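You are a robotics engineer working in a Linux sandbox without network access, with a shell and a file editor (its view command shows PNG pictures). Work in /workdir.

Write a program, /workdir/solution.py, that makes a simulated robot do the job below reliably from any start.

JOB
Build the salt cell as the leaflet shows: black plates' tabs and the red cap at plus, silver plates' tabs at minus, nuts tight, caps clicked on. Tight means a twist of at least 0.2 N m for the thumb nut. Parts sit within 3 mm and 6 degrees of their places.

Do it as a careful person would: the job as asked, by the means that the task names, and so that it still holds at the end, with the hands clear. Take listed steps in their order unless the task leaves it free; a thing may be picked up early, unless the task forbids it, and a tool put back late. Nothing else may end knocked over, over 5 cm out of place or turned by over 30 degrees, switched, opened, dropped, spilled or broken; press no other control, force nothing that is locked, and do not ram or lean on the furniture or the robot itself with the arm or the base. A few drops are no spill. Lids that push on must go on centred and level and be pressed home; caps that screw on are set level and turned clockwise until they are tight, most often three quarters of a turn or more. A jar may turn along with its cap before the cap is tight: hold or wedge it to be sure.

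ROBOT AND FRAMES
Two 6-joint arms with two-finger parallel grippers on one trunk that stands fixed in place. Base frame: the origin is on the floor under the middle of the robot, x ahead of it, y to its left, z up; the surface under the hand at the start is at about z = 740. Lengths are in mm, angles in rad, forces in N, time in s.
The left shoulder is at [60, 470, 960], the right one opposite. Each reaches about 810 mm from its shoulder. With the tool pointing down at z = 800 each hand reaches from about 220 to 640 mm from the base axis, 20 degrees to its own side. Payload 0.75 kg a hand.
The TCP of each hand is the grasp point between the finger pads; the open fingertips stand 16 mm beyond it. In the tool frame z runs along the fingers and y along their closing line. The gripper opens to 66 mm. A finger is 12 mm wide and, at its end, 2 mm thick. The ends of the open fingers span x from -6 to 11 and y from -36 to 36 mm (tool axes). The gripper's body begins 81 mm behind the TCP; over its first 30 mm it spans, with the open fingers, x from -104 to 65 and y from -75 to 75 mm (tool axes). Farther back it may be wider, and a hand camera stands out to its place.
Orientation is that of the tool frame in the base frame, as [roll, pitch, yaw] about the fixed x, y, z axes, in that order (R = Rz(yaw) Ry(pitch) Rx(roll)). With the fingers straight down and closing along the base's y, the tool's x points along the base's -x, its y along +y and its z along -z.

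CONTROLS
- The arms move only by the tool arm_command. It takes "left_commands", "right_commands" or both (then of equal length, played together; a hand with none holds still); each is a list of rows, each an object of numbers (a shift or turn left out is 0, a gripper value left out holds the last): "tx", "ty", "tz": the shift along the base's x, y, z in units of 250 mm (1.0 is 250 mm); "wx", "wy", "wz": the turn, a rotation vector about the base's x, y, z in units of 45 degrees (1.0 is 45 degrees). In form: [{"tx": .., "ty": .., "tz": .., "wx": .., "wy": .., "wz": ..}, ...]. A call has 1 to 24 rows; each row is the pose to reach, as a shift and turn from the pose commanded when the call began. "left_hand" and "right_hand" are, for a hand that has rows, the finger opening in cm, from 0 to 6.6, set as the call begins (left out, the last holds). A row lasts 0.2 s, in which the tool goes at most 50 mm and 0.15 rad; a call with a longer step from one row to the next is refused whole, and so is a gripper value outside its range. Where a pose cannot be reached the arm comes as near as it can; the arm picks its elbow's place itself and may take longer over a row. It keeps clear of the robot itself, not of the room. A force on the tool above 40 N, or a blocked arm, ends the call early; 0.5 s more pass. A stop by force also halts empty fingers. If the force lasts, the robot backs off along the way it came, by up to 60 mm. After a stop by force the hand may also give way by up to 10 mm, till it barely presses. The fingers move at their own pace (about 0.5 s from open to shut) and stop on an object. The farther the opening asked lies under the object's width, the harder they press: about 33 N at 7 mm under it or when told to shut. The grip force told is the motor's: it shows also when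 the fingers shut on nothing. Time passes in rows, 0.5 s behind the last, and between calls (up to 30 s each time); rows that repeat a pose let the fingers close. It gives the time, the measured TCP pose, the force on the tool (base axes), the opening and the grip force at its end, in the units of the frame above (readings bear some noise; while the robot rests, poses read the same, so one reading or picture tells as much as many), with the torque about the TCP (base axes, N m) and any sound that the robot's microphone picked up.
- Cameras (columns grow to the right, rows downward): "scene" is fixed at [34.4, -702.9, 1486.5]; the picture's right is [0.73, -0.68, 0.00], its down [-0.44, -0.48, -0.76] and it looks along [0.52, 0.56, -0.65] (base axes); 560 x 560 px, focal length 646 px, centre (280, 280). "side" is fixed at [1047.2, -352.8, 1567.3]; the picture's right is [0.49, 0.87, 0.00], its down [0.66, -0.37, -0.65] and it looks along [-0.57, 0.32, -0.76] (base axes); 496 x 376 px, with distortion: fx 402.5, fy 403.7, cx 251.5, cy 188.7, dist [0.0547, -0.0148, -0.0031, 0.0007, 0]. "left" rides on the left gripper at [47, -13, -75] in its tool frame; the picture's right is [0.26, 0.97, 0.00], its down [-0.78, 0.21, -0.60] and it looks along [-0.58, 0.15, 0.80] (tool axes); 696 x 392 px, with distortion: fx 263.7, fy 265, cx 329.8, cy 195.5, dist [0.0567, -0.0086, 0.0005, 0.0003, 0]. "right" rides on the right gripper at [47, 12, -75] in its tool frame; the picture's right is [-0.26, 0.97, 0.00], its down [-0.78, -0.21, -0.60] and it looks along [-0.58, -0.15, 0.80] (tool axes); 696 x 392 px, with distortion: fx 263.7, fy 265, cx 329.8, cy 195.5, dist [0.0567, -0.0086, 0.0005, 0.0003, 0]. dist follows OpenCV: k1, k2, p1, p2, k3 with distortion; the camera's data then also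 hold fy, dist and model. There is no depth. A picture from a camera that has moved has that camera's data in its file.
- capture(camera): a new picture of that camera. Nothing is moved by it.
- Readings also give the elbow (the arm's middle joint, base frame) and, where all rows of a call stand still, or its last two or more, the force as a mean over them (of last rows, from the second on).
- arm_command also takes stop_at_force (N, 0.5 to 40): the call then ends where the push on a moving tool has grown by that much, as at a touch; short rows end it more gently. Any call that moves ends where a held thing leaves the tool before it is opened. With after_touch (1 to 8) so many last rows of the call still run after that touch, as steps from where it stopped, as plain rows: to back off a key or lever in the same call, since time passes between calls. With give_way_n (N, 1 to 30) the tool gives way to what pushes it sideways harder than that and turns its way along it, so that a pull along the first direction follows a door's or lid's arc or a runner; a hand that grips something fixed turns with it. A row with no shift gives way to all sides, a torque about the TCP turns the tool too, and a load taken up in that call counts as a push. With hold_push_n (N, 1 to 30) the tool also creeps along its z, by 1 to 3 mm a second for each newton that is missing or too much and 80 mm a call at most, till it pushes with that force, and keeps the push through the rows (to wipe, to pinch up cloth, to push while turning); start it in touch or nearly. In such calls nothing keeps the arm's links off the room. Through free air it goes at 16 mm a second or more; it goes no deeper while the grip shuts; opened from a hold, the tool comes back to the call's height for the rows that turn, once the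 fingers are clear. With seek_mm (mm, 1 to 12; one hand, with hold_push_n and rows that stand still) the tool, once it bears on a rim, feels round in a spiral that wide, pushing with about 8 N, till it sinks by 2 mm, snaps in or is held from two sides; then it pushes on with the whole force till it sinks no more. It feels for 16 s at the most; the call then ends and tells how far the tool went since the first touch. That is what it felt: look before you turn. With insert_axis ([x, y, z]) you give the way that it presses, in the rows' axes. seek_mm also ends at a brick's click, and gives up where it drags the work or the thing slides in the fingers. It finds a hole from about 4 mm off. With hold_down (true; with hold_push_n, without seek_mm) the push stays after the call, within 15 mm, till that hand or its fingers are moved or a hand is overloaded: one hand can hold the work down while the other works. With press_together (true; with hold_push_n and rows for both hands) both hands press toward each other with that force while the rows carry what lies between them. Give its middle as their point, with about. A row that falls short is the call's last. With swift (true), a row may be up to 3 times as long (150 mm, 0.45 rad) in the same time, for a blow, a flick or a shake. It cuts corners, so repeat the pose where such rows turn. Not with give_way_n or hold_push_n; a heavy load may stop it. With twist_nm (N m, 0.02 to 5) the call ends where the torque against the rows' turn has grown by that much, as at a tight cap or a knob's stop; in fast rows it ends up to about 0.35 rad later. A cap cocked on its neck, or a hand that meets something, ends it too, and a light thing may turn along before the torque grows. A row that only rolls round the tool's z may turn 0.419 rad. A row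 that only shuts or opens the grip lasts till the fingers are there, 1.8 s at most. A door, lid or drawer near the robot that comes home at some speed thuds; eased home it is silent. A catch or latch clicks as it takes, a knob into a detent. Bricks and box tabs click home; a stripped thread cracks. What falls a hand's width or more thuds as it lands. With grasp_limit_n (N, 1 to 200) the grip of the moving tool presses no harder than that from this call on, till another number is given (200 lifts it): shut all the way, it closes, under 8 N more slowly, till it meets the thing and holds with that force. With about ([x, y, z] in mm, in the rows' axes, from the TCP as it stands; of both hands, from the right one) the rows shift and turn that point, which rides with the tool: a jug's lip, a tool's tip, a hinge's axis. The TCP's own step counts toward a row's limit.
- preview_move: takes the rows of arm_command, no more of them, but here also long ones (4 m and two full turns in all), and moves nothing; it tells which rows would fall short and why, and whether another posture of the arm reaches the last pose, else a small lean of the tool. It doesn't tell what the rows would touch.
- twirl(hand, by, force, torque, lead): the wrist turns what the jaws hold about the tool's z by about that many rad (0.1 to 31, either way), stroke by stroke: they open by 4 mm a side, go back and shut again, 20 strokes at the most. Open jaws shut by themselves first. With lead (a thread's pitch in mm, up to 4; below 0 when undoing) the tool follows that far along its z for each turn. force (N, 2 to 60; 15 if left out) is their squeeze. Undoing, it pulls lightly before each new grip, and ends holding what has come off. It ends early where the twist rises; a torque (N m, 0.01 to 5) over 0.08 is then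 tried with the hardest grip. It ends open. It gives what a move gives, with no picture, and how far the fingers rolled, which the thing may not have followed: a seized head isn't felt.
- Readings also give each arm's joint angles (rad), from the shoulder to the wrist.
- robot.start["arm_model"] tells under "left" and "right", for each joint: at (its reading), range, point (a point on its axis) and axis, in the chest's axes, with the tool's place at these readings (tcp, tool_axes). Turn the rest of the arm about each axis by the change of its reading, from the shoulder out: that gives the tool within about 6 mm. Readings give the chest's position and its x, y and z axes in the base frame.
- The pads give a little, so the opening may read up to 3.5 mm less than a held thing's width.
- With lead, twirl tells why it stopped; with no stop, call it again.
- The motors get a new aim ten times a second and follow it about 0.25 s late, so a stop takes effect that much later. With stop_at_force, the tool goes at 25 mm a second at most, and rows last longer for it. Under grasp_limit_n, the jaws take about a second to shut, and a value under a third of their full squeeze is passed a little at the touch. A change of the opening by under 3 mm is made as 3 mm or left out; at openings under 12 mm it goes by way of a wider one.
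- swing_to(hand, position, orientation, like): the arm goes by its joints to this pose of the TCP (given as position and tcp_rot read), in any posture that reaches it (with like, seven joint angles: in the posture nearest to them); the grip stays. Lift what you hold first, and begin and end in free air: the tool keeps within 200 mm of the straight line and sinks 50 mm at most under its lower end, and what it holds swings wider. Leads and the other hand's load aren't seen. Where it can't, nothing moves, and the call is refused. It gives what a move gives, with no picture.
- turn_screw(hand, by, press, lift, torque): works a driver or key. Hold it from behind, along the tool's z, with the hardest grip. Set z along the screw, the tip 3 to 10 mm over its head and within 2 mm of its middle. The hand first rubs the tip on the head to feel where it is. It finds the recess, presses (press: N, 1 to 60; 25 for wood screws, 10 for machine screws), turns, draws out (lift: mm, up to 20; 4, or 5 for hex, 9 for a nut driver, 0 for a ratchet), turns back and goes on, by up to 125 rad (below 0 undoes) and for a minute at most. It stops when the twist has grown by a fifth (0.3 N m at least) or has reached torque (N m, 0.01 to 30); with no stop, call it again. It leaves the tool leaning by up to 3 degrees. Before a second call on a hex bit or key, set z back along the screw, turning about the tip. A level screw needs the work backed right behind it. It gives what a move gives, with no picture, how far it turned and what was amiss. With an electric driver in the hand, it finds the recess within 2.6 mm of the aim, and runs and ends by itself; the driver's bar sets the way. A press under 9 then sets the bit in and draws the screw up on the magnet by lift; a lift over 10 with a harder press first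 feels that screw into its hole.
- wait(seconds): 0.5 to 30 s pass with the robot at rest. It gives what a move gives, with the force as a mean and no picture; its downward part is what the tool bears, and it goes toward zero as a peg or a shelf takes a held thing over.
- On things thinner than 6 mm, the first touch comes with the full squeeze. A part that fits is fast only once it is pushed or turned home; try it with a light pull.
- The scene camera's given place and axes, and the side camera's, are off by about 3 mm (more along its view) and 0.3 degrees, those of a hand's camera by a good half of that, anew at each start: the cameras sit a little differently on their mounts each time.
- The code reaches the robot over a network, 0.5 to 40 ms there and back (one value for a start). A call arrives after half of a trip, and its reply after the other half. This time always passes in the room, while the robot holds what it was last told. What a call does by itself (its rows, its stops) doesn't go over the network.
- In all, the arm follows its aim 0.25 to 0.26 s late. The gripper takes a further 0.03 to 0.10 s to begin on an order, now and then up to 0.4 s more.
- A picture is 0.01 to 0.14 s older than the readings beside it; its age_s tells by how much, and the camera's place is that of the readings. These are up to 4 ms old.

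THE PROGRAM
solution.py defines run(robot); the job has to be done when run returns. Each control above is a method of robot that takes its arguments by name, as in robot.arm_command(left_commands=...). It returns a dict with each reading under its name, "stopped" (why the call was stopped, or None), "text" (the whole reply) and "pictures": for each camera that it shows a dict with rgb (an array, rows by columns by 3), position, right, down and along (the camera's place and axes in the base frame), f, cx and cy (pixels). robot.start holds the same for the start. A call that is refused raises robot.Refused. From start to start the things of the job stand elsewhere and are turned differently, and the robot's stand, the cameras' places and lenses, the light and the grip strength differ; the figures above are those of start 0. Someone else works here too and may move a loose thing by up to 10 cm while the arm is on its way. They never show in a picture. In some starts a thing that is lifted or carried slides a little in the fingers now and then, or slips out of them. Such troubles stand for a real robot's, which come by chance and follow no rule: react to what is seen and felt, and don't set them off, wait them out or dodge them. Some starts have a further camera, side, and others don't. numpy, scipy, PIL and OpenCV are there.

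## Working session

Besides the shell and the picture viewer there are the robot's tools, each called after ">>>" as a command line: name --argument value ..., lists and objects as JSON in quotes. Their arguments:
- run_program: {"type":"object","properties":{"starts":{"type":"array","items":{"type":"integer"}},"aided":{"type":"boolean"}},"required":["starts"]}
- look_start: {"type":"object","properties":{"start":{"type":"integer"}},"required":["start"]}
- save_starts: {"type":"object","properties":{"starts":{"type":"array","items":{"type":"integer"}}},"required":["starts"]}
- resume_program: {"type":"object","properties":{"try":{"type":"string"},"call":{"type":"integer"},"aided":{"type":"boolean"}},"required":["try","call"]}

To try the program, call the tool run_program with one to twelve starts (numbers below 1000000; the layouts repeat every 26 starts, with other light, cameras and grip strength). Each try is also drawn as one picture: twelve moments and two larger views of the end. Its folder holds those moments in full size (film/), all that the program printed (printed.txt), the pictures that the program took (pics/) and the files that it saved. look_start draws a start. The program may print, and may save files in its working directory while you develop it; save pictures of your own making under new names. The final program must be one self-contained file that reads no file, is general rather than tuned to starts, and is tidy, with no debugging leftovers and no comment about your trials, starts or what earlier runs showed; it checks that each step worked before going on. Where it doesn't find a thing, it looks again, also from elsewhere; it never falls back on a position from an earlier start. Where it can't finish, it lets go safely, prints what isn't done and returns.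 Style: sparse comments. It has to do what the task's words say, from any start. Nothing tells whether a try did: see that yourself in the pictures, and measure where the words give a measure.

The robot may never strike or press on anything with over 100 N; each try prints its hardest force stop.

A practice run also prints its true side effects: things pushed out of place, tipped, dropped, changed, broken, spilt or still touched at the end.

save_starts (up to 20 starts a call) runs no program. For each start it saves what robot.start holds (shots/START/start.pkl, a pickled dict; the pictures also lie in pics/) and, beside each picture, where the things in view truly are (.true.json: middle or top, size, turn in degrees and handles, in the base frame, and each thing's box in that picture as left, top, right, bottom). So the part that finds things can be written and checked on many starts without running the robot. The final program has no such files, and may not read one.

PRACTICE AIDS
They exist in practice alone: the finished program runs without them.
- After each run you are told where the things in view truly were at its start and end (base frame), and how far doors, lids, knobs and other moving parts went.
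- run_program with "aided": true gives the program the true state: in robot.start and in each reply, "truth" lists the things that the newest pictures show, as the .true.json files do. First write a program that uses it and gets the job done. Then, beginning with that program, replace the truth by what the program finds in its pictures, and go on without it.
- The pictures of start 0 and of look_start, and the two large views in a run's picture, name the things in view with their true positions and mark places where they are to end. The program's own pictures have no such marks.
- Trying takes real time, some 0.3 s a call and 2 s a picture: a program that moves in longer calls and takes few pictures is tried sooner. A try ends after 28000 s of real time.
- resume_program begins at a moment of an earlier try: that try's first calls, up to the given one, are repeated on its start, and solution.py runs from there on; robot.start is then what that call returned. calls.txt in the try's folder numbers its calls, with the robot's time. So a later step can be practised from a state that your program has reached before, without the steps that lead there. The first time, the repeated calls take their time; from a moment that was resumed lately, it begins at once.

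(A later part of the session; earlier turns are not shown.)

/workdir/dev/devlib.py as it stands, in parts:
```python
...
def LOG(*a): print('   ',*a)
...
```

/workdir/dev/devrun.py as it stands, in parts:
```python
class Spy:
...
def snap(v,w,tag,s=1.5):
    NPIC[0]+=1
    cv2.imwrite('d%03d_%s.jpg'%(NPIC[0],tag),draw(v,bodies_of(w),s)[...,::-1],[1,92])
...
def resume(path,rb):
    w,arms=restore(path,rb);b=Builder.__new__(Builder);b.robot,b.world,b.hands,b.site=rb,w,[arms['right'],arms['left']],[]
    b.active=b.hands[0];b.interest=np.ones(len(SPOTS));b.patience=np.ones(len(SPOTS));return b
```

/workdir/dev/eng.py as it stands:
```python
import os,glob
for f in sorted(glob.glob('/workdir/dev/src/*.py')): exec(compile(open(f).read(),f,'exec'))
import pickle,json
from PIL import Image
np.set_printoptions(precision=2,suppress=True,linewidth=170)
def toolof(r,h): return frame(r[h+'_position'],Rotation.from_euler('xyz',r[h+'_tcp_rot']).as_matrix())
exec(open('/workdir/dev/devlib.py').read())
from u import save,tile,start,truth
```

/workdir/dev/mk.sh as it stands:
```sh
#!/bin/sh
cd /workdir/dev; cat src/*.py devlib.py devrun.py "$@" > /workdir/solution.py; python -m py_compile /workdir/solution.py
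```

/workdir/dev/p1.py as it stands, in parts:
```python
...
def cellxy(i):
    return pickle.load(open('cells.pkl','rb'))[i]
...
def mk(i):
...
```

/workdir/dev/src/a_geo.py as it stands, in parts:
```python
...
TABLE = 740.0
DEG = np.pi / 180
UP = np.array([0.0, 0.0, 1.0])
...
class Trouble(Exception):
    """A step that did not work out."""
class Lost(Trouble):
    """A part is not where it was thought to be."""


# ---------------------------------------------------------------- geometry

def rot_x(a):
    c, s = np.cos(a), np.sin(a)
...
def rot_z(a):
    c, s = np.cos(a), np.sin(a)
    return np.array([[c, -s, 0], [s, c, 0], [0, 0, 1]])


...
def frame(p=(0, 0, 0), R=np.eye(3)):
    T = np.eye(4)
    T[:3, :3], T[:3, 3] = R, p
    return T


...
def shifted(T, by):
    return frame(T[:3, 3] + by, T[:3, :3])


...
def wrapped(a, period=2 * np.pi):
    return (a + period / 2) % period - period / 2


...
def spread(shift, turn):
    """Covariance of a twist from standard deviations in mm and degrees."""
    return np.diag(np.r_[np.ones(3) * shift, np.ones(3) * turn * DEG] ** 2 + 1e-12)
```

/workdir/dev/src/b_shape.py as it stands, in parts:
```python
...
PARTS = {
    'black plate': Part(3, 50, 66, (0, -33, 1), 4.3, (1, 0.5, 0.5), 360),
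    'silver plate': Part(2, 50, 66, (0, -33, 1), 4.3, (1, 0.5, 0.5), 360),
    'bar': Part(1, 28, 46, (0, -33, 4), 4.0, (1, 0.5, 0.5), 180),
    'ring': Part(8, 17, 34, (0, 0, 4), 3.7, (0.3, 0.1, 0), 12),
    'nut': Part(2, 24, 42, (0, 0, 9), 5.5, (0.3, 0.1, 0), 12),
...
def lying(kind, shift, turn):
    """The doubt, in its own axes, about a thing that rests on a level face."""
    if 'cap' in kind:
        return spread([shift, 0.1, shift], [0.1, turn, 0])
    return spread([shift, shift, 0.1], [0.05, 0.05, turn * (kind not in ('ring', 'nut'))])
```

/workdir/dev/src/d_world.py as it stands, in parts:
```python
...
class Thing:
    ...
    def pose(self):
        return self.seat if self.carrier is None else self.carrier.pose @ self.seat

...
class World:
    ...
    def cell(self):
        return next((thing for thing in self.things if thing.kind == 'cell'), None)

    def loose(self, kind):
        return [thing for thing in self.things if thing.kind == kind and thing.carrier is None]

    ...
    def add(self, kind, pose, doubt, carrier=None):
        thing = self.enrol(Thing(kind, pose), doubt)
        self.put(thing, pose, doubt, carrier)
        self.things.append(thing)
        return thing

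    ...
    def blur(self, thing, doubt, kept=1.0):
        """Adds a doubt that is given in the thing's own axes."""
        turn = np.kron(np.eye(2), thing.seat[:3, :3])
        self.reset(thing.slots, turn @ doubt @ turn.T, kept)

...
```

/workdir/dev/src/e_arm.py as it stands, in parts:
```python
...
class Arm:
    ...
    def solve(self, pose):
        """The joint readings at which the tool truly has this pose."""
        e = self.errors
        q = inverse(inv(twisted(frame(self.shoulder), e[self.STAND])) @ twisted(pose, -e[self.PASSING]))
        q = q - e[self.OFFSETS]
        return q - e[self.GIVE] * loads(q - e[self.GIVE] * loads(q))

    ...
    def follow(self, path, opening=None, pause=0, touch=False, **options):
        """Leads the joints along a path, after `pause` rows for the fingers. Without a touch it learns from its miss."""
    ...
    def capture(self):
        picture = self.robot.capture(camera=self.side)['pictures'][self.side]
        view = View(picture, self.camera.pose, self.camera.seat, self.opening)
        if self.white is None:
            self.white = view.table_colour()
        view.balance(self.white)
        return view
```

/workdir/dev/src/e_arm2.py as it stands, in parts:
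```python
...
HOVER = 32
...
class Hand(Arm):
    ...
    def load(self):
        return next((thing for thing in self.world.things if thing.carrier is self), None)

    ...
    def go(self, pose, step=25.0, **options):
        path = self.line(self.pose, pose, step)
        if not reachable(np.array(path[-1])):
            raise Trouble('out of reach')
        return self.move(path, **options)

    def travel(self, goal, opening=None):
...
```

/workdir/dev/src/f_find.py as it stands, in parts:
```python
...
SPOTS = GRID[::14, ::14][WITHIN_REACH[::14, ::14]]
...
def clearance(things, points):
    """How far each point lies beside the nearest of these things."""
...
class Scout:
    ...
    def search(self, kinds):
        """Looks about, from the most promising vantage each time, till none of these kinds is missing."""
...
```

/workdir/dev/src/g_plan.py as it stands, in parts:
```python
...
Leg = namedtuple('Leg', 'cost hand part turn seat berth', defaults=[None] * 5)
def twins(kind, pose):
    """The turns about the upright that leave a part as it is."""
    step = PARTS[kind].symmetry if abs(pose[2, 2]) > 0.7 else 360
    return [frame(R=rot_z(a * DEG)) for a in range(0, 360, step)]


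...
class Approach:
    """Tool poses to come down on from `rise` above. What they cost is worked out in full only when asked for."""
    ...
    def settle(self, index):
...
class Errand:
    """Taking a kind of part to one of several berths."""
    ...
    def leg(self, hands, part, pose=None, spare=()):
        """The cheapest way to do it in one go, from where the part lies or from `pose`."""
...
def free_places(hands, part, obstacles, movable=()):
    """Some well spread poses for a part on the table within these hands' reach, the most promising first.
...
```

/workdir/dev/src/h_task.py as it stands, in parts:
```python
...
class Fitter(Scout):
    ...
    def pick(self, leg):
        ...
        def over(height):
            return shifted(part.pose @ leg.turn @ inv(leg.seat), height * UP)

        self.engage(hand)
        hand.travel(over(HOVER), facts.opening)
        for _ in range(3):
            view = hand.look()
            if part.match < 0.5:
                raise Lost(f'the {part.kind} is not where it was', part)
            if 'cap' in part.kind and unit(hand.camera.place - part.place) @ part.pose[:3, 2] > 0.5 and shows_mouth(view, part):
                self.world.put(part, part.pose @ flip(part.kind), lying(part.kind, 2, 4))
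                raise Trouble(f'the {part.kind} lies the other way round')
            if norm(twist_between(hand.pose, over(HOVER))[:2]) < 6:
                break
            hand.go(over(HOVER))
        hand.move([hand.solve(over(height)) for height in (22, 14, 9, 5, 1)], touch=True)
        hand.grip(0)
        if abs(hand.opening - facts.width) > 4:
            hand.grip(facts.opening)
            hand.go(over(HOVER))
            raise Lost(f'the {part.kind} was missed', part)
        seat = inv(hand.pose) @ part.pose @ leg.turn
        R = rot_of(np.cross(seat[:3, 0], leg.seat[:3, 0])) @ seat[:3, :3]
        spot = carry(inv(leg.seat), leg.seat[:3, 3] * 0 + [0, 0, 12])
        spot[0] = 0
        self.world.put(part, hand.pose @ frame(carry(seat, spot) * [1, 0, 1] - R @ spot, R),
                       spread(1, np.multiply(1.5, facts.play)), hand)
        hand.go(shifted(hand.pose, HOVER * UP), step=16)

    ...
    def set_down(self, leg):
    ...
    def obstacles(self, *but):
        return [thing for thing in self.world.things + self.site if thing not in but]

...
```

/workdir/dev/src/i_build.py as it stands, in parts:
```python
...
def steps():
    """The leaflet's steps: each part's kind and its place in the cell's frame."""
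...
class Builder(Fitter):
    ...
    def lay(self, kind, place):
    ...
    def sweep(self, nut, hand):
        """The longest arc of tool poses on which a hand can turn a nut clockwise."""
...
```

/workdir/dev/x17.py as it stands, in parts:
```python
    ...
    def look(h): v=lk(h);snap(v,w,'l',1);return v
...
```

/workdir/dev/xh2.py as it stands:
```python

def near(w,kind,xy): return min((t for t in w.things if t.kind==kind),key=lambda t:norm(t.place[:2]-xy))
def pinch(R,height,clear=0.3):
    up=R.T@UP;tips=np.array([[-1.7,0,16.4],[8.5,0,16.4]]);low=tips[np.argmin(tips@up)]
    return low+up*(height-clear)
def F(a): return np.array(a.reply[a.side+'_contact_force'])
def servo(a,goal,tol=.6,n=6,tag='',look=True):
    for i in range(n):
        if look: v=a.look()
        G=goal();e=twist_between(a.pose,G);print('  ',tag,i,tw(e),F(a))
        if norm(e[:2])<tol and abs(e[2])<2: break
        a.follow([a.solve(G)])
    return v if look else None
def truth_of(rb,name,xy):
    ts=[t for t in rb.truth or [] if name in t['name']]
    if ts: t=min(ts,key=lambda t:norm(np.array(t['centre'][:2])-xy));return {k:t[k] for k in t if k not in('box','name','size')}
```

>>> resume_program --try "033_start8" --call 407 --aided true

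```text
start 8: the program ran to its end; ended at 1043 s after 89 calls; force stops 0; side effects: none; picture: runs/034_start8/film.png
truly, at the start (base frame, mm): anode plate middle [662.0, 304.0, 755.0], turned 169.0 degrees; spacer ring middle [446.0, 278.0, 744.0], turned -170.0 degrees; spacer ring middle [399.0, -203.0, 744.0], turned 156.0 degrees; cathode plate middle [577.0, -295.0, 755.0], turned -180.0 degrees; spacer ring middle [395.0, 217.0, 744.0], turned 75.0 degrees; spacer ring middle [357.0, -24.0, 744.0], turned -125.0 degrees; anode plate middle [647.0, 225.0, 755.0], turned 169.0 degrees; spacer ring middle [464.0, -75.0, 744.0], turned -164.0 degrees; spacer ring middle [402.0, -415.0, 744.0], turned 164.0 degrees; cathode plate middle [577.0, -375.0, 755.0], turned -180.0 degrees; spacer ring middle [462.0, 367.0, 744.0], turned -133.0 degrees; spacer ring middle [356.0, -356.0, 744.0], turned 78.0 degrees; anode plate middle [631.0, 147.0, 755.0], turned 169.0 degrees; clamp bar middle [566.0, -456.0, 758.0], turned 0.0 degrees; thumb nut middle [385.0, 19.0, 747.0], turned -9.0 degrees; thumb nut middle [432.0, -268.0, 747.0], turned 124.0 degrees
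truly, at the end (base frame, mm): anode plate middle [299.0, 161.0, 749.0], turned -82.0 degrees; spacer ring middle [414.0, 125.0, 744.0], turned 150.0 degrees; spacer ring middle [550.0, -61.0, 784.0], turned -170.0 degrees; cathode plate middle [550.0, -91.0, 779.0], turned -90.0 degrees; spacer ring middle [551.0, -141.0, 794.0], turned 66.0 degrees; spacer ring middle [551.0, -141.0, 784.0], turned -157.0 degrees; anode plate middle [550.0, -91.0, 789.0], turned -90.0 degrees; spacer ring middle [550.0, -61.0, 794.0], turned -155.0 degrees; cathode plate middle [485.0, -94.0, 748.0], turned -87.0 degrees; spacer ring middle [551.0, -141.0, 802.0], turned -148.0 degrees; spacer ring middle [550.0, -61.0, 774.0], turned 145.0 degrees; anode plate middle [551.0, -91.0, 769.0], turned -90.0 degrees; clamp bar middle [295.0, 145.0, 744.0], turned 94.0 degrees; thumb nut middle [385.0, 19.0, 747.0], turned -9.0 degrees; thumb nut middle [566.0, -47.0, 797.0], turned 175.0 degrees; red terminal cap middle [357.0, 112.0, 748.0], turned 69.0 degrees
 'yaw': 175.0, 'tilt': 180, 'foot_top_z': [790.0, 805.0]}
0 5.3 5.3 8.8 [  0.05  -0.22 -22.19] [-18.1 -25.1  -1.2]  [ 0.08 39.66 83.25] 0.15 [565.0, -45.0, 797.0] 175.0 756
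1 5.3 5.3 7.9 [  0.02  -0.22 -18.89] [-18.5 -23.8   1.4]  [ 0.09 39.65 83.21] 0.14 [565.0, -45.0, 797.0] 175.0 770
2 5.3 5.3 8.7 [  0.03  -0.21 -23.87] [-18.7 -24.5   2.2]  [ 0.08 39.64 82.61] 0.12 [566.0, -45.0, 797.0] 175.0 785
3 5.3 5.3 7.0 [  0.02  -0.23 -12.91] [-20.  -24.9   2.7]  [ 0.08 39.63 82.4 ] 0.13 [565.0, -45.0, 797.0] 174.0 799
4 5.3 5.3 9.1 [ -0.01  -0.26 -13.76] [-19.1 -23.2   1.6]  [ 0.08 39.63 82.22] 0.15 [565.0, -45.0, 797.0] 176.0 814
5 5.3 5.3 9.0 [ 0.07 -0.24 -8.17] [-16.8 -23.7   1.7]  [ 0.09 39.62 82.45] 0.14 [566.0, -45.0, 797.0] 176.0 828
6 5.3 5.3 6.9 [  0.03  -0.04 -18.17] [-7.9 -9.8  3.1]  [ 0.09 39.61 81.84] 0.13 [567.0, -47.0, 797.0] 175.0 842
7 5.3 5.3 8.8 [  0.01  -0.25 -16.63] [-18.  -23.4   0.5]  [ 0.08 39.61 81.69] 0.14 [566.0, -47.0, 797.0] 176.0 856
8 5.3 5.3 9.5 [  0.05  -0.2  -13.04] [-19.7 -24.8   1.1]  [ 0.09 39.6  81.93] 0.14 [566.0, -47.0, 797.0] 175.0 871
9 5.3 5.3 8.7 [  0.02  -0.24 -19.81] [-19.  -23.4   0.8]  [ 0.09 39.6  81.87] 0.14 [567.0, -48.0, 797.0] 175.0 885
10 5.3 5.3 6.4 [  0.1   -0.19 -11.66] [-19.1 -24.8   0.9]  [ 0.09 39.59 81.61] 0.15 [567.0, -48.0, 797.0] 175.0 900
11 5.3 5.3 9.2 [  0.07  -0.2  -11.2 ] [-18.2 -23.9   1. ]  [ 0.09 39.59 81.77] 0.15 [567.0, -48.0, 797.0] 175.0 914
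12 5.3 5.3 9.1 [  0.07  -0.23 -24.9 ] [-19.4 -24.5   1.7]  [ 0.09 39.58 81.56] 0.16 [567.0, -48.0, 797.0] 175.0 928
13 5.3 5.3 8.4 [ -0.07  -0.27 -17.32] [-19.7 -23.    1. ]  [ 0.1  39.57 81.58] 0.14 [567.0, -48.0, 797.0] 175.0 943
14 5.3 5.3 6.8 [  0.09  -0.18 -20.03] [-19.5 -23.9   1.4]  [ 0.09 39.57 81.64] 0.15 [567.0, -48.0, 797.0] 175.0 957
15 5.3 5.3 7.1 [  0.06  -0.24 -12.99] [-18.6 -23.    0.4]  [ 0.09 39.57 81.42] 0.14 [567.0, -48.0, 797.0] 175.0 971
16 5.3 5.3 8.2 [ -0.05  -0.27 -20.06] [-19.4 -24.9   0.5]  [ 0.08 39.56 81.03] 0.15 [567.0, -48.0, 797.0] 175.0 986
17 5.3 5.3 9.3 [ 0.1  -0.22 -8.46] [-18.5 -24.4   0.3]  [ 0.08 39.56 81.13] 0.14 [566.0, -48.0, 797.0] 175.0 1000
18 5.3 5.3 9.1 [  0.02  -0.24 -19.12] [-20.1 -25.    1.5]  [ 0.08 39.56 81.36] 0.14 [566.0, -47.0, 797.0] 175.0 1014
19 5.3 5.3 8.3 [  0.02  -0.18 -10.39] [-10.3 -14.2   2.1]  [ 0.08 39.56 81.51] 0.13 [566.0, -48.0, 797.0] 175.0 1028
20 5.3 5.3 8.7 [  0.    -0.26 -17.5 ] [-18.2 -22.9   2.5]  [ 0.09 39.55 81.13] 0.14 [566.0, -47.0, 797.0] 175.0 1043
kept down at call 89
```

```bash
cd /workdir/dev; cat > x18.py <<'E'
def FORCE(a): return F(a)
def run(robot):
    global LOG
    rb=Spy(robot);b=resume('/workdir/runs/028_start8/cal.pkl',rb);w=b.world;cell=w.cell;a=b.hands[0]
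    L=[];LOG=lambda *x:L.append(x)
    for n,(kind,place) in enumerate(steps()[:14]): b.lay(kind,place)
    print(sum(x[0]=='poke' for x in L),'pokes')
    out=open('nut.txt','w')
    def pr(*x,**k): print(*x,**k,file=out,flush=True)
    def tq():
        t=np.array(a.reply['right_ft_torque']);return np.array([t@a.pose[:3,2]/abs(a.pose[2,2]),-t[2],(a.q-a.aim)[5]*1000])
    for n,(kind,place) in enumerate(steps()[14:16]):
        nut=b.lay(kind,place);a.heard=''
        arc=[inv(cell.pose)@p for p in b.sweep(nut,a)];P=lambda i:cell.pose@arc[i]
        a.travel(shifted(P(0),25*UP),42);snap(a.look(),w,'l',1);a.go(P(0),step=9);last=None;still=0
        for i in range(26):
            path=[a.solve(P(k)) for k in range(len(arc))]
            a.follow([],0,pause=4,touch=True,grasp_limit_n=(8,5)[n]);o=a.opening
            a.follow(path[1:],touch=True)
            pr(i,o,a.opening,a.reply['right_finger_force'],tq(),F(a),a.heard,end=' ')
            a.follow(path[-2::-1],36,pause=3)
            w.blur(nut,spread([0,0,.3],0));w.blur(cell,lying('cell',.3,.1));v=a.look();t=truth_of(rb,'nut',nut.place[:2]) or {};pr(nut.seat[:3,3],round(nut.match,2),t.get('centre'),t.get('yaw'),round(a.reply['t']))
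            if i%8==0: snap(v,w,'b',1)
            if last is not None and abs(wrapped(t.get('yaw',0)-last,360))<15:
                still+=1
                if still>1: break
            last=t.get('yaw',0)
        m=len(arc)//2-2;a.follow([a.solve(P(k)) for k in range(1,m+1)]);a.look()
        a.follow([],0,pause=4,touch=True,grasp_limit_n=200);pr('hard',a.opening,a.reply['right_finger_force'],tq())
        for k in range(1,30):
            st=a.follow([a.solve(frame(nut.place,rot_z(-2*k*DEG))@frame(-nut.place)@P(m))],touch=True)
            t=None
            if k%3==0: rb.capture('right');t=truth_of(rb,'nut',nut.place[:2])
            pr(2*k,a.opening,tq(),F(a),a.heard,t)
            if st or a.heard or abs(tq()[0])>1.6: break
        a.follow([a.q],42,pause=3);a.go(shifted(a.pose,25*UP));snap(a.look(),w,'e',1)
E
sh mk.sh xh2.py x18.py
```

```text
(no output)
```

>>> resume_program --try "028_start8" --call 68 --aided true

```text
start 8: the program crashed; ended at 191 s after 7 calls; force stops 0; side effects: none; picture: runs/035_start8/film.png
truly, at the start (base frame, mm): anode plate middle [662.0, 304.0, 755.0], turned 169.0 degrees; spacer ring middle [446.0, 278.0, 744.0], turned -170.0 degrees; spacer ring middle [399.0, -203.0, 744.0], turned 156.0 degrees; cathode plate middle [577.0, -295.0, 755.0], turned -180.0 degrees; spacer ring middle [395.0, 217.0, 744.0], turned 75.0 degrees; spacer ring middle [357.0, -24.0, 744.0], turned -125.0 degrees; anode plate middle [647.0, 225.0, 755.0], turned 169.0 degrees; spacer ring middle [464.0, -75.0, 744.0], turned -164.0 degrees; spacer ring middle [402.0, -415.0, 744.0], turned 164.0 degrees; cathode plate middle [577.0, -375.0, 755.0], turned -180.0 degrees; spacer ring middle [462.0, 367.0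, 744.0], turned -133.0 degrees; spacer ring middle [356.0, -356.0, 744.0], turned 78.0 degrees; anode plate middle [631.0, 147.0, 755.0], turned 169.0 degrees; clamp bar middle [566.0, -456.0, 758.0], turned 0.0 degrees; thumb nut middle [385.0, 19.0, 747.0], turned -9.0 degrees; thumb nut middle [432.0, -268.0, 747.0], turned 124.0 degrees
truly, at the end (base frame, mm): anode plate middle [662.0, 304.0, 755.0], turned 169.0 degrees; spacer ring middle [446.0, 278.0, 744.0], turned -170.0 degrees; spacer ring middle [399.0, -203.0, 744.0], turned 156.0 degrees; cathode plate middle [577.0, -296.0, 755.0], turned -180.0 degrees; spacer ring middle [395.0, 217.0, 744.0], turned 75.0 degrees; spacer ring middle [357.0, -24.0, 744.0], turned -125.0 degrees; anode plate middle [647.0, 225.0, 755.0], turned 169.0 degrees; spacer ring middle [464.0, -75.0, 744.0], turned -164.0 degrees; spacer ring middle [402.0, -415.0, 744.0], turned 164.0 degrees; cathode plate middle [577.0, -376.0, 755.0], turned -180.0 degrees; spacer ring middle [462.0, 367.0, 744.0], turned -133.0 degrees; spacer ring middle [356.0, -356.0, 744.0], turned 78.0 degrees; anode plate middle [631.0, 147.0, 755.0], turned 169.0 degrees; clamp bar middle [556.0, -452.0, 758.0], turned 1.0 degrees; thumb nut middle [432.0, -268.0, 747.0], turned 124.0 degrees; black terminal cap middle [423.0, -121.0, 748.0], turned -53.0 degrees
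  STOP 7 stopped in row 4 (right hand): the held thing left the tool; the commanded pose is now the measured one
Traceback (most recent call last):
  File "solution.py", line 1684, in run
    for n,(kind,place) in enumerate(steps()[:14]): b.lay(kind,place)
                                                   ~~~~~^^^^^^^^^^^^
  File "solution.py", line 1558, in lay
    leg = self.fetch(self.errand(kind, place, top))
  File "solution.py", line 1473, in fetch
    self.pass_on(relay.part, relay.place)
    ~~~~~~~~~~~~^^^^^^^^^^^^^^^^^^^^^^^^^
  File "solution.py", line 1451, in pass_on
    if not self.bar_under(place) and not self.shift(bar[0], shifted(place, -bar[0].high * UP)):
                                         ~~~~~~~~~~^^^^^^^^^^^^^^^^^^^^^^^^^^^^^^^^^^^^^^^^^^^
  File "solution.py", line 1405, in shift
    self.set_down(leg)
    ~~~~~~~~~~~~~^^^^^
  File "solution.py", line 1392, in set_down
    hand.travel(over(HOVER))
    ~~~~~~~~~~~^^^^^^^^^^^^^
  File "solution.py", line 954, in travel
    if not self.move(path, opening):
           ~~~~~~~~~^^^^^^^^^^^^^^^
  File "solution.py", line 940, in move
    raise Lost(f'the {load.kind} slipped out of the fingers', load)
<run_path>.Lost: ('the bar slipped out of the fingers', <<run_path>.Thing object at 0x7f0f39e577d0>)
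```

```bash
cd /workdir/runs; cat 035_start8/nut.txt | sed "s/'centre'//;s/'foot_top_z'//" | cut -c1-150
```

```text
cat: 035_start8/nut.txt: No such file or directory
```

```bash
cd /workdir/dev; cat >> src/h_task.py <<'E'

    def recover(self, trouble):
        """Empties the hands and finds what has gone astray."""
        hand = self.active
        if isinstance(trouble, Lost):
            self.world.things.remove(trouble.part)
            self.interest = np.exp(-norm(SPOTS - trouble.part.place, axis=1) / 90)
            self.patience[:] = 1
        if hand.load:
            self.put_aside(hand)
        self.search(PARTS)

    def put_aside(self, hand):
        part = hand.load
        for place in free_places([hand], part, self.obstacles(part)):
            berths = [place @ turn for turn in twins(part.kind, place)]
            ending = Approach(hand, [berth @ inv(part.seat) for berth in berths], PARTS[part.kind].opening, HOVER, [part])
            ending.settle(best := ending.costs.argmin())
            if ending.costs[best] < 12:
                return self.set_down(Leg(0, hand, part, berth=berths[best]))
        raise Trouble(f'there is no place for the {part.kind}')

    def persist(self, action, *arguments):
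        """Does something, and begins it anew after a trouble."""
        trouble = None
        for _ in range(8):
            try:
                if trouble:
                    self.recover(trouble)
                return action(*arguments)
            except Trouble as new:
                LOG('TROUBLE', new)
                trouble = new
        raise trouble
E
python - <<'E'
def sub(f,a,b):
    s=open('src/'+f).read();assert s.count(a)==1,(f,a,s.count(a));open('src/'+f,'w').write(s.replace(a,b))
sub('a_geo.py','''    """A part is not where it was thought to be."""
''','''    """A part is not where it was thought to be."""

    def __init__(self, part, how):
        super().__init__(f'the {part.kind} {how}')
        self.part = part
''')
sub('e_arm2.py',"Lost(f'the {load.kind} slipped out of the fingers', load)","Lost(load, 'slipped out of the fingers')")
sub('h_task.py',"Lost(f'the {part.kind} is not where it was', part)","Lost(part, 'is not where it was')")
sub('h_task.py',"Lost(f'the {part.kind} was missed', part)","Lost(part, 'was missed')")
s=open('x18.py').read()
s=s.replace("b.lay(kind,place)","b.persist(b.lay,kind,place)").replace("LOG=lambda *x:L.append(x)","LOG=lambda *x:(L.append(x),x[0]=='TROUBLE' and print(*x))")
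open('x18.py','w').write(s)
E
sh mk.sh xh2.py x18.py
```

```text
(no output)
```

>>> resume_program --try "028_start8" --call 68 --aided true

```text
start 8: the program ran to its end; ended at 1436 s after 638 calls; force stops 0; side effects: none; picture: runs/036_start8/film.png
truly, at the start (base frame, mm): anode plate middle [662.0, 304.0, 755.0], turned 169.0 degrees; spacer ring middle [446.0, 278.0, 744.0], turned -170.0 degrees; spacer ring middle [399.0, -203.0, 744.0], turned 156.0 degrees; cathode plate middle [577.0, -295.0, 755.0], turned -180.0 degrees; spacer ring middle [395.0, 217.0, 744.0], turned 75.0 degrees; spacer ring middle [357.0, -24.0, 744.0], turned -125.0 degrees; anode plate middle [647.0, 225.0, 755.0], turned 169.0 degrees; spacer ring middle [464.0, -75.0, 744.0], turned -164.0 degrees; spacer ring middle [402.0, -415.0, 744.0], turned 164.0 degrees; cathode plate middle [577.0, -375.0, 755.0], turned -180.0 degrees; spacer ring middle [462.0, 367.0, 744.0], turned -133.0 degrees; spacer ring middle [356.0, -356.0, 744.0], turned 78.0 degrees; anode plate middle [631.0, 147.0, 755.0], turned 169.0 degrees; clamp bar middle [566.0, -456.0, 758.0], turned 0.0 degrees; thumb nut middle [385.0, 19.0, 747.0], turned -9.0 degrees; thumb nut middle [432.0, -268.0, 747.0], turned 124.0 degrees
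truly, at the end (base frame, mm): anode plate middle [549.0, -90.0, 809.0], turned -91.0 degrees; spacer ring middle [550.0, -61.0, 784.0], turned -171.0 degrees; cathode plate middle [550.0, -90.0, 779.0], turned -91.0 degrees; spacer ring middle [549.0, -140.0, 784.0], turned -159.0 degrees; anode plate middle [549.0, -90.0, 789.0], turned -91.0 degrees; spacer ring middle [550.0, -61.0, 794.0], turned -155.0 degrees; cathode plate middle [549.0, -89.0, 799.0], turned -90.0 degrees; spacer ring middle [549.0, -141.0, 804.0], turned -148.0 degrees; spacer ring middle [550.0, -60.0, 774.0], turned 145.0 degrees; anode plate middle [549.0, -88.0, 769.0], turned -91.0 degrees; clamp bar middle [549.0, -100.0, 814.0], turned 89.0 degrees; thumb nut middle [549.0, -140.0, 825.0], turned 3.0 degrees; thumb nut middle [550.0, -60.0, 825.0], turned 139.0 degrees; red terminal cap middle [357.0, 112.0, 748.0], turned 69.0 degrees; black terminal cap middle [423.0, -121.0, 748.0], turned -53.0 degrees; cell carrier middle [550.0, -68.0, 789.0], turned -91.0 degrees
15 pokes
```

```bash
cd /workdir/runs; cat 036_start8/nut.txt | sed "s/'centre'//;s/'foot_top_z'//" | cut -c1-150
```

```text
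0 25.4 23.8 6.9 [  0.    -0.25 -11.32] [-20.7 -23.6  -0.3]  [ 0.07 39.57 82.92] 0.98 [549.0, -61.0, 831.0] 33.0 744
1 25.4 24.8 6.0 [-0.1  -0.32 -9.53] [-20.5 -23.7   0.7]  [ 0.08 39.6  82.58] 0.93 [549.0, -61.0, 830.0] -67.0 756
2 25.4 25.4 6.2 [  0.13  -0.19 -11.98] [-17.8 -22.4   0.9]  [ 0.06 39.61 82.39] 0.99 [550.0, -61.0, 830.0] -175.0 770
3 23.8 23.8 6.9 [ 0.03 -0.14 -6.12] [ -9.9 -11.4   2. ]  [ 0.06 39.62 82.12] 0.97 [550.0, -60.0, 830.0] 78.0 784
4 25.4 25.1 6.5 [-0.09 -0.27 -6.18] [-20.  -23.3   1.7]  [ 0.06 39.64 81.86] 0.98 [550.0, -60.0, 829.0] -26.0 797
5 25.1 25.1 6.7 [  0.07  -0.22 -12.12] [-18.6 -24.3   1.5]  [ 0.04 39.66 81.46] 0.94 [550.0, -60.0, 829.0] -135.0 810
6 24.4 23.8 7.2 [  0.03  -0.22 -12.34] [-17.  -21.5   1.7]  [ 0.05 39.68 81.09] 0.96 [550.0, -61.0, 829.0] 123.0 824
7 25.4 25.4 6.5 [  0.06  -0.24 -11.64] [-18.5 -23.8   0.8]  [ 0.04 39.71 80.71] 1.0 [550.0, -61.0, 829.0] 16.0 838
8 24.8 24.8 6.6 [ -0.08  -0.31 -16.34] [-20.6 -25.6   0.2]  [ 0.03 39.74 80.33] 0.98 [550.0, -61.0, 828.0] -93.0 851
9 24.8 23.8 6.4 [ -0.06  -0.27 -12.78] [-20.5 -25.7   1.3]  [ 0.04 39.79 79.95] 0.99 [550.0, -61.0, 828.0] 168.0 864
10 25.4 25.4 7.0 [ -0.01  -0.16 -14.16] [ -7. -12.   2.]  [ 0.04 39.83 79.69] 0.95 [550.0, -61.0, 828.0] 62.0 877
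11 24.8 24.8 6.2 [  0.01  -0.24 -10.3 ] [-20.6 -24.9   0.9]  [ 0.04 39.87 79.41] 0.97 [549.0, -61.0, 827.0] -47.0 890
12 24.8 23.8 6.6 [ -0.02  -0.27 -17.77] [-19.6 -25.2   0.5]  [ 0.04 39.88 79.17] 0.92 [550.0, -61.0, 827.0] -147.0 904
13 25.4 25.4 6.5 [  0.05  -0.26 -16.96] [-18.8 -25.4   1.5]  [ 0.04 39.93 78.82] 0.96 [550.0, -61.0, 827.0] 107.0 917
14 25.1 25.1 6.2 [ -0.03  -0.28 -10.88] [-18.6 -23.3   0.5]  [ 0.04 39.98 78.46] 0.98 [550.0, -61.0, 827.0] -2.0 930
15 24.8 23.8 6.6 [  0.06  -0.19 -14.77] [-18.8 -24.9   1.6]  [ 0.04 40.03 78.13] 0.97 [550.0, -61.0, 826.0] -102.0 943
16 25.4 25.4 6.9 [ -0.08  -0.31 -21.34] [-20.  -24.6  -0.3]  [ 0.04 40.07 77.74] 0.98 [550.0, -61.0, 826.0] 151.0 957
17 24.8 24.8 6.5 [  0.03  -0.24 -14.73] [-19.8 -25.2   2.6]  [ 0.05 40.12 77.49] 0.97 [550.0, -61.0, 826.0] 42.0 969
18 24.8 23.8 6.5 [  0.03  -0.21 -12.2 ] [-22.2 -24.6   1.9]  [ 0.08 40.16 77.25] 0.94 [551.0, -61.0, 825.0] -57.0 983
19 25.4 25.1 6.7 [-0.03 -0.23 -6.84] [-15.  -17.4   1.5]  [ 0.13 40.2  77.03] 0.98 [551.0, -61.0, 825.0] -159.0 996
20 25.4 23.8 7.5 [ -0.08  -0.35 -26.39] [-19.  -24.3   1.5]  [ 0.21 40.24 77.06] 0.96 [551.0, -61.0, 825.0] 169.0 1010
21 25.4 24.1 8.7 [ 0.02 -0.01 -9.77] [-6.3 -8.3  2.3]  [ 0.26 40.29 77.01] 0.96 [550.0, -61.0, 825.0] 162.0 1024
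22 25.4 24.4 6.3 [  0.07  -0.24 -17.44] [-18.7 -24.1   1.8]  [ 0.3  40.32 77.03] 0.97 [550.0, -61.0, 825.0] 161.0 1037
hard 24.8 22.3 [-0.01 -0.07 -2.  ]
2 24.8 [-0.01 -0.22 -5.34] [21.1 16.   0. ]  None
4 24.8 [-0.   -0.22  0.36] [20.5 15.1  0.3]  None
6 24.8 [-0.25 -0.26 -8.48] [19.7 14.   1.3]  {: [550.0, -61.0, 825.0], 'yaw': 156.0, 'tilt': 0, : [818.0, 833.0]}
8 24.8 [ -0.05  -0.17 -13.25] [20.1 14.2 -0.3]  None
10 24.8 [-0.06 -0.16 -4.53] [11.4  7.5 11.4]  None
12 24.8 [-0.02 -0.12 -8.18] [10.2  7.8  6.9]  {: [550.0, -61.0, 825.0], 'yaw': 154.0, 'tilt': 0, : [818.0, 833.0]}
14 24.8 [ -0.07  -0.14 -11.64] [8.6 6.2 7. ]  None
16 24.8 [ -0.05  -0.13 -20.06] [ 1.2 -0.4  5. ]  None
18 24.8 [ 0.03 -0.06 -9.99] [-3.  -3.1  5.1]  {: [550.0, -61.0, 825.0], 'yaw': 153.0, 'tilt': 0, : [818.0, 833.0]}
20 24.8 [-0.08 -0.09  0.09] [-10.1 -10.1   5.1]  None
22 24.4 [-0.   -0.13 -6.77] [-15.8 -16.6   4. ]  None
24 24.1 [0.07 0.05 1.09] [ 0.5 -1.3  7.3]  {: [550.0, -61.0, 825.0], 'yaw': 154.0, 'tilt': 0, : [818.0, 833.0]}
26 23.8 [  0.1   -0.02 -14.52] [-14.6 -15.5   4.9]  None
28 23.4 [ 0.06 -0.09 -5.2 ] [-2.5 -4.8  4. ]  None
30 23.4 [  0.04  -0.14 -15.34] [-14.5 -16.5   3.3]  {: [549.0, -61.0, 825.0], 'yaw': 154.0, 'tilt': 0, : [818.0, 833.0]}
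32 23.1 [  0.07  -0.22 -13.36] [ -8.8 -10.7   5.1]  None
34 23.1 [ -0.22  -0.12 -14.6 ] [-11.4 -10.8   5.4]  None
36 23.1 [ -0.09  -0.37 -19.78] [-13.9 -16.9   4.8]  {: [549.0, -61.0, 825.0], 'yaw': 154.0, 'tilt': 0, : [818.0, 833.0]}
38 23.1 [ -0.24  -0.36 -32.76] [-13.5 -14.5   2.6]  None
40 23.1 [ -0.14  -0.38 -37.22] [-13.2 -15.6   3.6]  None
42 23.1 [ -0.21  -0.41 -24.56] [-13.7 -16.6   4.5]  {: [549.0, -61.0, 825.0], 'yaw': 150.0, 'tilt': 0, : [818.0, 833.0]}
44 23.4 [ -0.11  -0.45 -28.35] [-15.1 -17.7   2.6]  None
46 23.4 [ -0.22  -0.45 -33.21] [-14.7 -18.8   3.9]  None
48 23.4 [ -0.26  -0.49 -24.6 ] [-14.2 -19.4   4.1]  {: [549.0, -61.0, 825.0], 'yaw': 144.0, 'tilt': 0, : [818.0, 833.0]}
50 23.4 [ -0.18  -0.46 -32.06] [-16.4 -20.2   3.3]  None
52 23.4 [ -0.23  -0.44 -25.82] [-14.5 -19.6   3.2]  None
54 23.4 [ -0.27  -0.52 -26.68] [-13.7 -18.9   2.2]  {: [549.0, -61.0, 825.0], 'yaw': 140.0, 'tilt': 0, : [818.0, 833.0]}
56 23.8 [ -0.31  -0.44 -38.63] [-17.3 -23.2   3.9]  None
58 23.8 [ -0.34  -0.53 -36.46] [-16.3 -22.    3.1]  None
0 25.7 23.8 3.8 [ -0.05  -0.28 -12.23] [-19.5 -20.    0.3]  [  0.58 -40.08  82.56] 0.96 [550.0, -141.0, 831.0] -131.0 1123
1 25.4 23.8 5.6 [ -0.13  -0.32 -13.71] [-19.4 -19.5   0.2]  [  0.59 -40.02  82.19] 0.97 [550.0, -141.0, 830.0] 93.0 1140
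2 25.4 23.8 4.5 [ -0.05  -0.25 -12.87] [-21.1 -22.5   0.6]  [  0.59 -39.95  81.86] 0.93 [550.0, -141.0, 830.0] -41.0 1157
3 25.4 23.8 3.4 [-0.06 -0.27 -9.69] [-22.1 -22.6   1. ]  [  0.59 -39.91  81.42] 0.99 [550.0, -141.0, 829.0] -176.0 1174
4 25.4 23.8 6.1 [ -0.07  -0.26 -11.91] [-22.6 -23.4   1.3]  [  0.6  -39.86  81.08] 0.99 [550.0, -141.0, 829.0] 48.0 1191
5 25.4 25.1 6.2 [ -0.08  -0.29 -13.49] [-23.  -23.2   0.4]  [  0.6  -39.79  80.61] 0.98 [549.0, -141.0, 829.0] -99.0 1209
6 25.4 25.4 5.5 [ -0.06  -0.28 -14.22] [-21.7 -22.5  -0.5]  [  0.6  -39.76  80.14] 0.97 [549.0, -141.0, 828.0] 111.0 1226
7 24.1 23.8 5.7 [-0.06 -0.25 -9.98] [-22.4 -23.5   0.6]  [  0.59 -39.72  79.76] 0.93 [550.0, -141.0, 828.0] -41.0 1243
8 25.4 23.8 3.4 [ -0.12  -0.26 -12.79] [-22.1 -23.    0.8]  [  0.58 -39.67  79.33] 0.98 [550.0, -141.0, 827.0] -177.0 1260
9 25.4 25.1 5.7 [-0.07 -0.29 -8.56] [-21.8 -24.   -0.6]  [  0.57 -39.63  78.83] 0.99 [550.0, -140.0, 827.0] 36.0 1278
10 25.7 25.7 3.3 [-0.04 -0.26 -9.39] [-21.4 -23.7   0.4]  [  0.55 -39.61  78.4 ] 0.98 [549.0, -140.0, 827.0] -112.0 1295
11 24.4 24.1 5.4 [-0.09 -0.3  -4.78] [-19.1 -21.7   0.3]  [  0.55 -39.59  77.92] 0.99 [549.0, -140.0, 826.0] 96.0 1312
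12 25.1 23.8 3.7 [-0.1  -0.27 -8.94] [-23.8 -22.8   0.8]  [  0.55 -39.58  77.46] 0.9 [550.0, -140.0, 826.0] -42.0 1329
13 25.4 25.1 4.9 [ -0.07  -0.24 -11.84] [-19.9 -20.2  -0.3]  [  0.55 -39.57  76.98] 0.99 [550.0, -140.0, 825.0] 170.0 1346
14 25.4 23.8 6.2 [ -0.05  -0.24 -14.25] [-22.4 -22.8  -0.4]  [  0.55 -39.57  76.58] 0.97 [549.0, -139.0, 825.0] 47.0 1363
15 25.7 25.4 3.0 [ -0.08  -0.27 -11.95] [-21.6 -23.4   0.5]  [  0.57 -39.57  76.49] 0.98 [549.0, -139.0, 825.0] 36.0 1380
16 25.4 25.4 4.2 [-0.08 -0.26 -7.76] [-21.6 -23.6   1.2]  [  0.56 -39.54  76.5 ] 0.99 [549.0, -139.0, 825.0] 35.0 1398
hard 23.4 21.9 [-0.1  -0.03  3.49]
2 23.4 [ 0.03 -0.07 11.12] [3.6 1.1 6.1]  None
4 23.1 [-0.03 -0.09 -4.1 ] [ 0.5 -1.7  5.9]  None
6 23.1 [ -0.04  -0.1  -18.05] [6.2 3.2 8.8]  {: [549.0, -140.0, 825.0], 'yaw': 36.0, 'tilt': 0, : [818.0, 833.0]}
8 23.1 [ -0.08  -0.08 -16.64] [4.4 0.9 6.8]  None
10 23.1 [ 0.02 -0.07  3.11] [2.  0.2 4.2]  None
12 23.1 [-0.02 -0.12 -3.95] [ 1.9 -0.4  4.8]  {: [549.0, -140.0, 825.0], 'yaw': 31.0, 'tilt': 0, : [818.0, 833.0]}
14 23.1 [-0.07 -0.2  -2.04] [-6.2 -6.4  3.6]  None
16 23.1 [-0.11 -0.18 -7.49] [-6.6 -6.4  2.9]  None
18 23.1 [-0.25 -0.35 -3.26] [-13.5 -12.    2.9]  {: [549.0, -140.0, 825.0], 'yaw': 27.0, 'tilt': 0, : [818.0, 833.0]}
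20 23.4 [ -0.14  -0.29 -14.02] [ 1.5 -0.3  4.2]  None
22 23.4 [-0.25 -0.21 -1.74] [-11.8 -10.6   1.6]  None
24 23.4 [-0.12 -0.3  -5.4 ] [-8.  -8.2  5. ]  {: [549.0, -140.0, 825.0], 'yaw': 21.0, 'tilt': 0, : [818.0, 833.0]}
26 23.4 [ -0.16  -0.33 -18.91] [-6.4 -8.4  4.4]  None
28 23.4 [ -0.22  -0.35 -17.59] [-7.3 -9.   3.8]  None
30 23.4 [ -0.15  -0.42 -10.61] [-12.3 -12.1   2.9]  {: [549.0, -140.0, 825.0], 'yaw': 16.0, 'tilt': 0, : [818.0, 833.0]}
32 23.4 [-0.11 -0.42 -7.4 ] [-12.4 -13.3   2.8]  None
34 23.4 [ -0.25  -0.36 -12.55] [-11.8 -13.8   2.9]  None
36 23.4 [ -0.18  -0.43 -10.32] [-11.7 -12.9   3.4]  {: [549.0, -140.0, 825.0], 'yaw': 11.0, 'tilt': 0, : [818.0, 833.0]}
38 23.4 [ -0.3   -0.5  -20.61] [ -7.3 -11.    3.8]  None
40 23.4 [ -0.26  -0.42 -27.59] [-11.  -12.9   2.6]  None
42 23.4 [ -0.3   -0.52 -24.86] [-13.  -15.1   2.7]  {: [549.0, -140.0, 825.0], 'yaw': 6.0, 'tilt': 0, : [818.0, 833.0]}
44 23.4 [ -0.38  -0.55 -29.07] [-12.2 -13.2   2.9]  None
46 23.8 [ -0.32  -0.52 -25.09] [-13.5 -15.6   3.7]  None
48 24.1 [ -0.35  -0.5  -30.01] [-13.  -16.2   2.2]  {: [549.0, -140.0, 825.0], 'yaw': 4.0, 'tilt': 0, : [817.0, 833.0]}
50 24.1 [ -0.36  -0.58 -18.13] [-11.4 -15.1   0.9]  None
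52 24.4 [ -0.45  -0.57 -25.86] [-11.9 -16.6   2.5]  None
54 24.4 [ -0.26  -0.5  -22.05] [-11.4 -16.6   2.8]  {: [549.0, -140.0, 825.0], 'yaw': 4.0, 'tilt': 0, : [818.0, 833.0]}
56 24.4 [ -0.23  -0.47 -20.6 ] [-12.1 -16.4   2.1]  None
58 24.4 [ -0.23  -0.46 -17.93] [-12.9 -16.6   2.6]  None
```

```bash
cd /workdir/dev; cat p1.py; echo ----; cat p8.py
```

```text
from eng import *
import sys,time
det=pickle.load(open('det.pkl','rb'))
def cellxy(i):
    return pickle.load(open('cells.pkl','rb'))[i]
class RB: pass
def mk(i):
    rb=RB();rb.start=start(i);w=World();H=[Hand(rb,w,h) for h in('right','left')]
    w.add('cell',frame((*cellxy(i),TABLE)),spread(1,1))
    tr=truth(i)
    for t in tr: w.add(KIND[t['name']],tpose(t),spread(1,1))
    for k in('black plate','silver plate'):
        ps=sorted(w.loose(k),key=lambda t:t.place[1]);mid=ps[1] if k[0]=='b' else ps[0]
        w.add('rack',frame((*mid.place[:2],TABLE),mid.pose[:3,:3]),spread(1,1))
    return w,H
----
exec(open('p1.py').read())
for i in (22,):
  w,H=mk(i);L=H[1];pl=min(w.loose('black plate'),key=lambda t:t.place[1]);print(i,pl.place,w.cell.place,heading(pl.pose[:3,1])/DEG)
  for g in grips('black plate',754):
    P=pl.pose@inv(g.seat);A=Approach(L,[P],66,HOVER,[pl]);c=A.costs[0];A.settle(0)
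    if L.solve(P)[2]>.48 and L.solve(P)[4]>.2 and inv(g.seat)[1,3]<0: print('  %.0f'%g.tilt,g.exact,inv(g.seat)[1,3].round(),L.solve(P),'%.1f %.1f'%(c,A.costs[0]),L.room(A.columns[0],66,spare=[pl]))
```

```bash
cd /workdir/dev; python - <<'E'
s=open('p1.py').read()
s=s.replace("w.add('cell',frame((*cellxy(i),TABLE)),spread(1,1))","P=frame((*cellxy(i),TABLE));w.add('cell',P,spread(1,1),w.add('jig',P,spread(1,1)))")
open('p1.py','w').write(s)
E
cat > p9.py <<'E'
exec(open('p1.py').read())
for i in range(26):
  w,H=mk(i);b=Builder.__new__(Builder);b.world,b.hands,b.site=w,H,[];c=w.cell
  for r in w.loose('ring')+w.loose('nut'):
    d=r.place-c.place
    if d[0]>0 and abs(d[1])<330:
      e=Errand(r.kind,[frame((400,-300,740))@t for t in twins(r.kind,frame())])
      print(i,r.kind,c.place[:2],d[:2],[round(float(e.leg(H,r,shifted(r.pose,(0,-k,0))).cost),1) for k in (0,20,40,60,80,100,130)],'gap',[int(clearance(b.obstacles(r),r.place+(0,-k,0))) for k in (0,20,40,60,80,100,130)])
E
time python p9.py
```

```text
0 ring [ 550. -100.] [102.  41.] [inf, 13.2, 7.6, 4.7, 3.6, 1.9, 1.0] gap [42, 42, 42, 42, 42, 42, 42]
3 ring [ 550. -150.] [ 68. 246.] [inf, inf, inf, inf, inf, inf, inf] gap [47, 45, 25, 9, 8, 8, 8]
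3 ring [ 550. -150.] [82. -7.] [3.5, 5.3, 2.5, 1.6, 1.0, 0.8, 0.6] gap [22, 22, 22, 22, 22, 22, 27]
3 ring [ 550. -150.] [101.  38.] [6.4, 3.6, 2.8, 7.0, 1.4, 0.8, 0.5] gap [36, 20, 9, 13, 30, 41, 41]
4 ring [ 550. -150.] [148.  -3.] [12.2, 9.7, 8.1, 7.0, 5.8, 5.2, 4.7] gap [88, 88, 88, 88, 88, 88, 83]
5 ring [ 550. -100.] [ 72. 278.] [inf, inf, inf, inf, inf, inf, inf] gap [67, 71, 57, 38, 20, 12, 12]
6 ring [600. -50.] [  69. -232.] [0.5, 0.4, 0.4, 0.4, 0.4, 0.4, 0.4] gap [49, 46, 44, 42, 41, 48, 62]
7 ring [ 550. -200.] [  30. -307.] [0.1, 0.1, 0.1, 0.1, 0.1, 0.2, 0.2] gap [71, 76, 79, 84, 91, 99, 99]
9 ring [ 550. -100.] [ 91. 194.] [inf, inf, inf, inf, inf, inf, inf] gap [33, 31, 31, 31, 31, 31, 31]
11 ring [ 550. -200.] [110.  -2.] [1.0, 0.8, 0.7, 1.1, 0.6, 0.4, 0.4] gap [50, 50, 50, 50, 50, 50, 52]
13 ring [ 550. -100.] [ 41. 196.] [inf, inf, inf, inf, inf, inf, inf] gap [14, -5, -9, -9, -9, -9, -9]
13 ring [ 550. -100.] [ 91. 215.] [inf, inf, inf, inf, inf, inf, inf] gap [40, 33, 31, 31, 31, 31, 31]
14 ring [ 550. -150.] [114.  67.] [inf, 11.1, 8.8, 3.8, 3.4, 3.9, 1.8] gap [54, 54, 54, 54, 54, 54, 54]
15 ring [ 550. -100.] [ 112. -188.] [0.5, 0.4, 0.4, 0.4, 0.5, 3.3, 0.6] gap [58, 57, 57, 48, 29, 11, 12]
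15 ring [ 550. -100.] [  94. -303.] [0.4, 0.3, 0.3, 0.3, 0.3, 0.3, 0.4] gap [38, 48, 62, 61, 63, 66, 80]
21 ring [ 550. -150.] [104.   9.] [3.2, 2.2, 2.4, 1.7, 1.0, 0.9, 0.8] gap [44, 44, 28, 20, 25, 34, 32]
21 ring [ 550. -150.] [136. -57.] [6.2, 5.4, 4.8, 4.4, 4.2, 4.0, 4.6] gap [63, 76, 68, 49, 31, 17, 17]
22 ring [ 550. -200.] [ 85. 135.] [inf, inf, inf, 6.9, 4.0, 2.7, 1.5] gap [25, 25, 25, 25, 25, 25, 25]
22 ring [ 550. -200.] [135.   2.] [6.0, 5.2, 4.7, 4.1, 3.9, 3.7, 3.6] gap [75, 75, 75, 75, 75, 75, 75]
23 ring [ 550. -100.] [ 92. -90.] [0.7, 2.5, 6.9, inf, inf, inf, inf] gap [32, 23, 6, -1, -6, -6, -6]
25 ring [ 550. -100.] [ 150. -288.] [3.6, 3.6, 3.6, 3.6, 0.6, 0.6, 0.5] gap [39, 42, 49, 62, 77, 81, 90]
25 ring [ 550. -100.] [146. 247.] [inf, inf, inf, inf, inf, inf, inf] gap [49, 57, 71, 86, 86, 86, 86]
real	0m18.096s
user	0m18.093s
sys	0m0.100s
```

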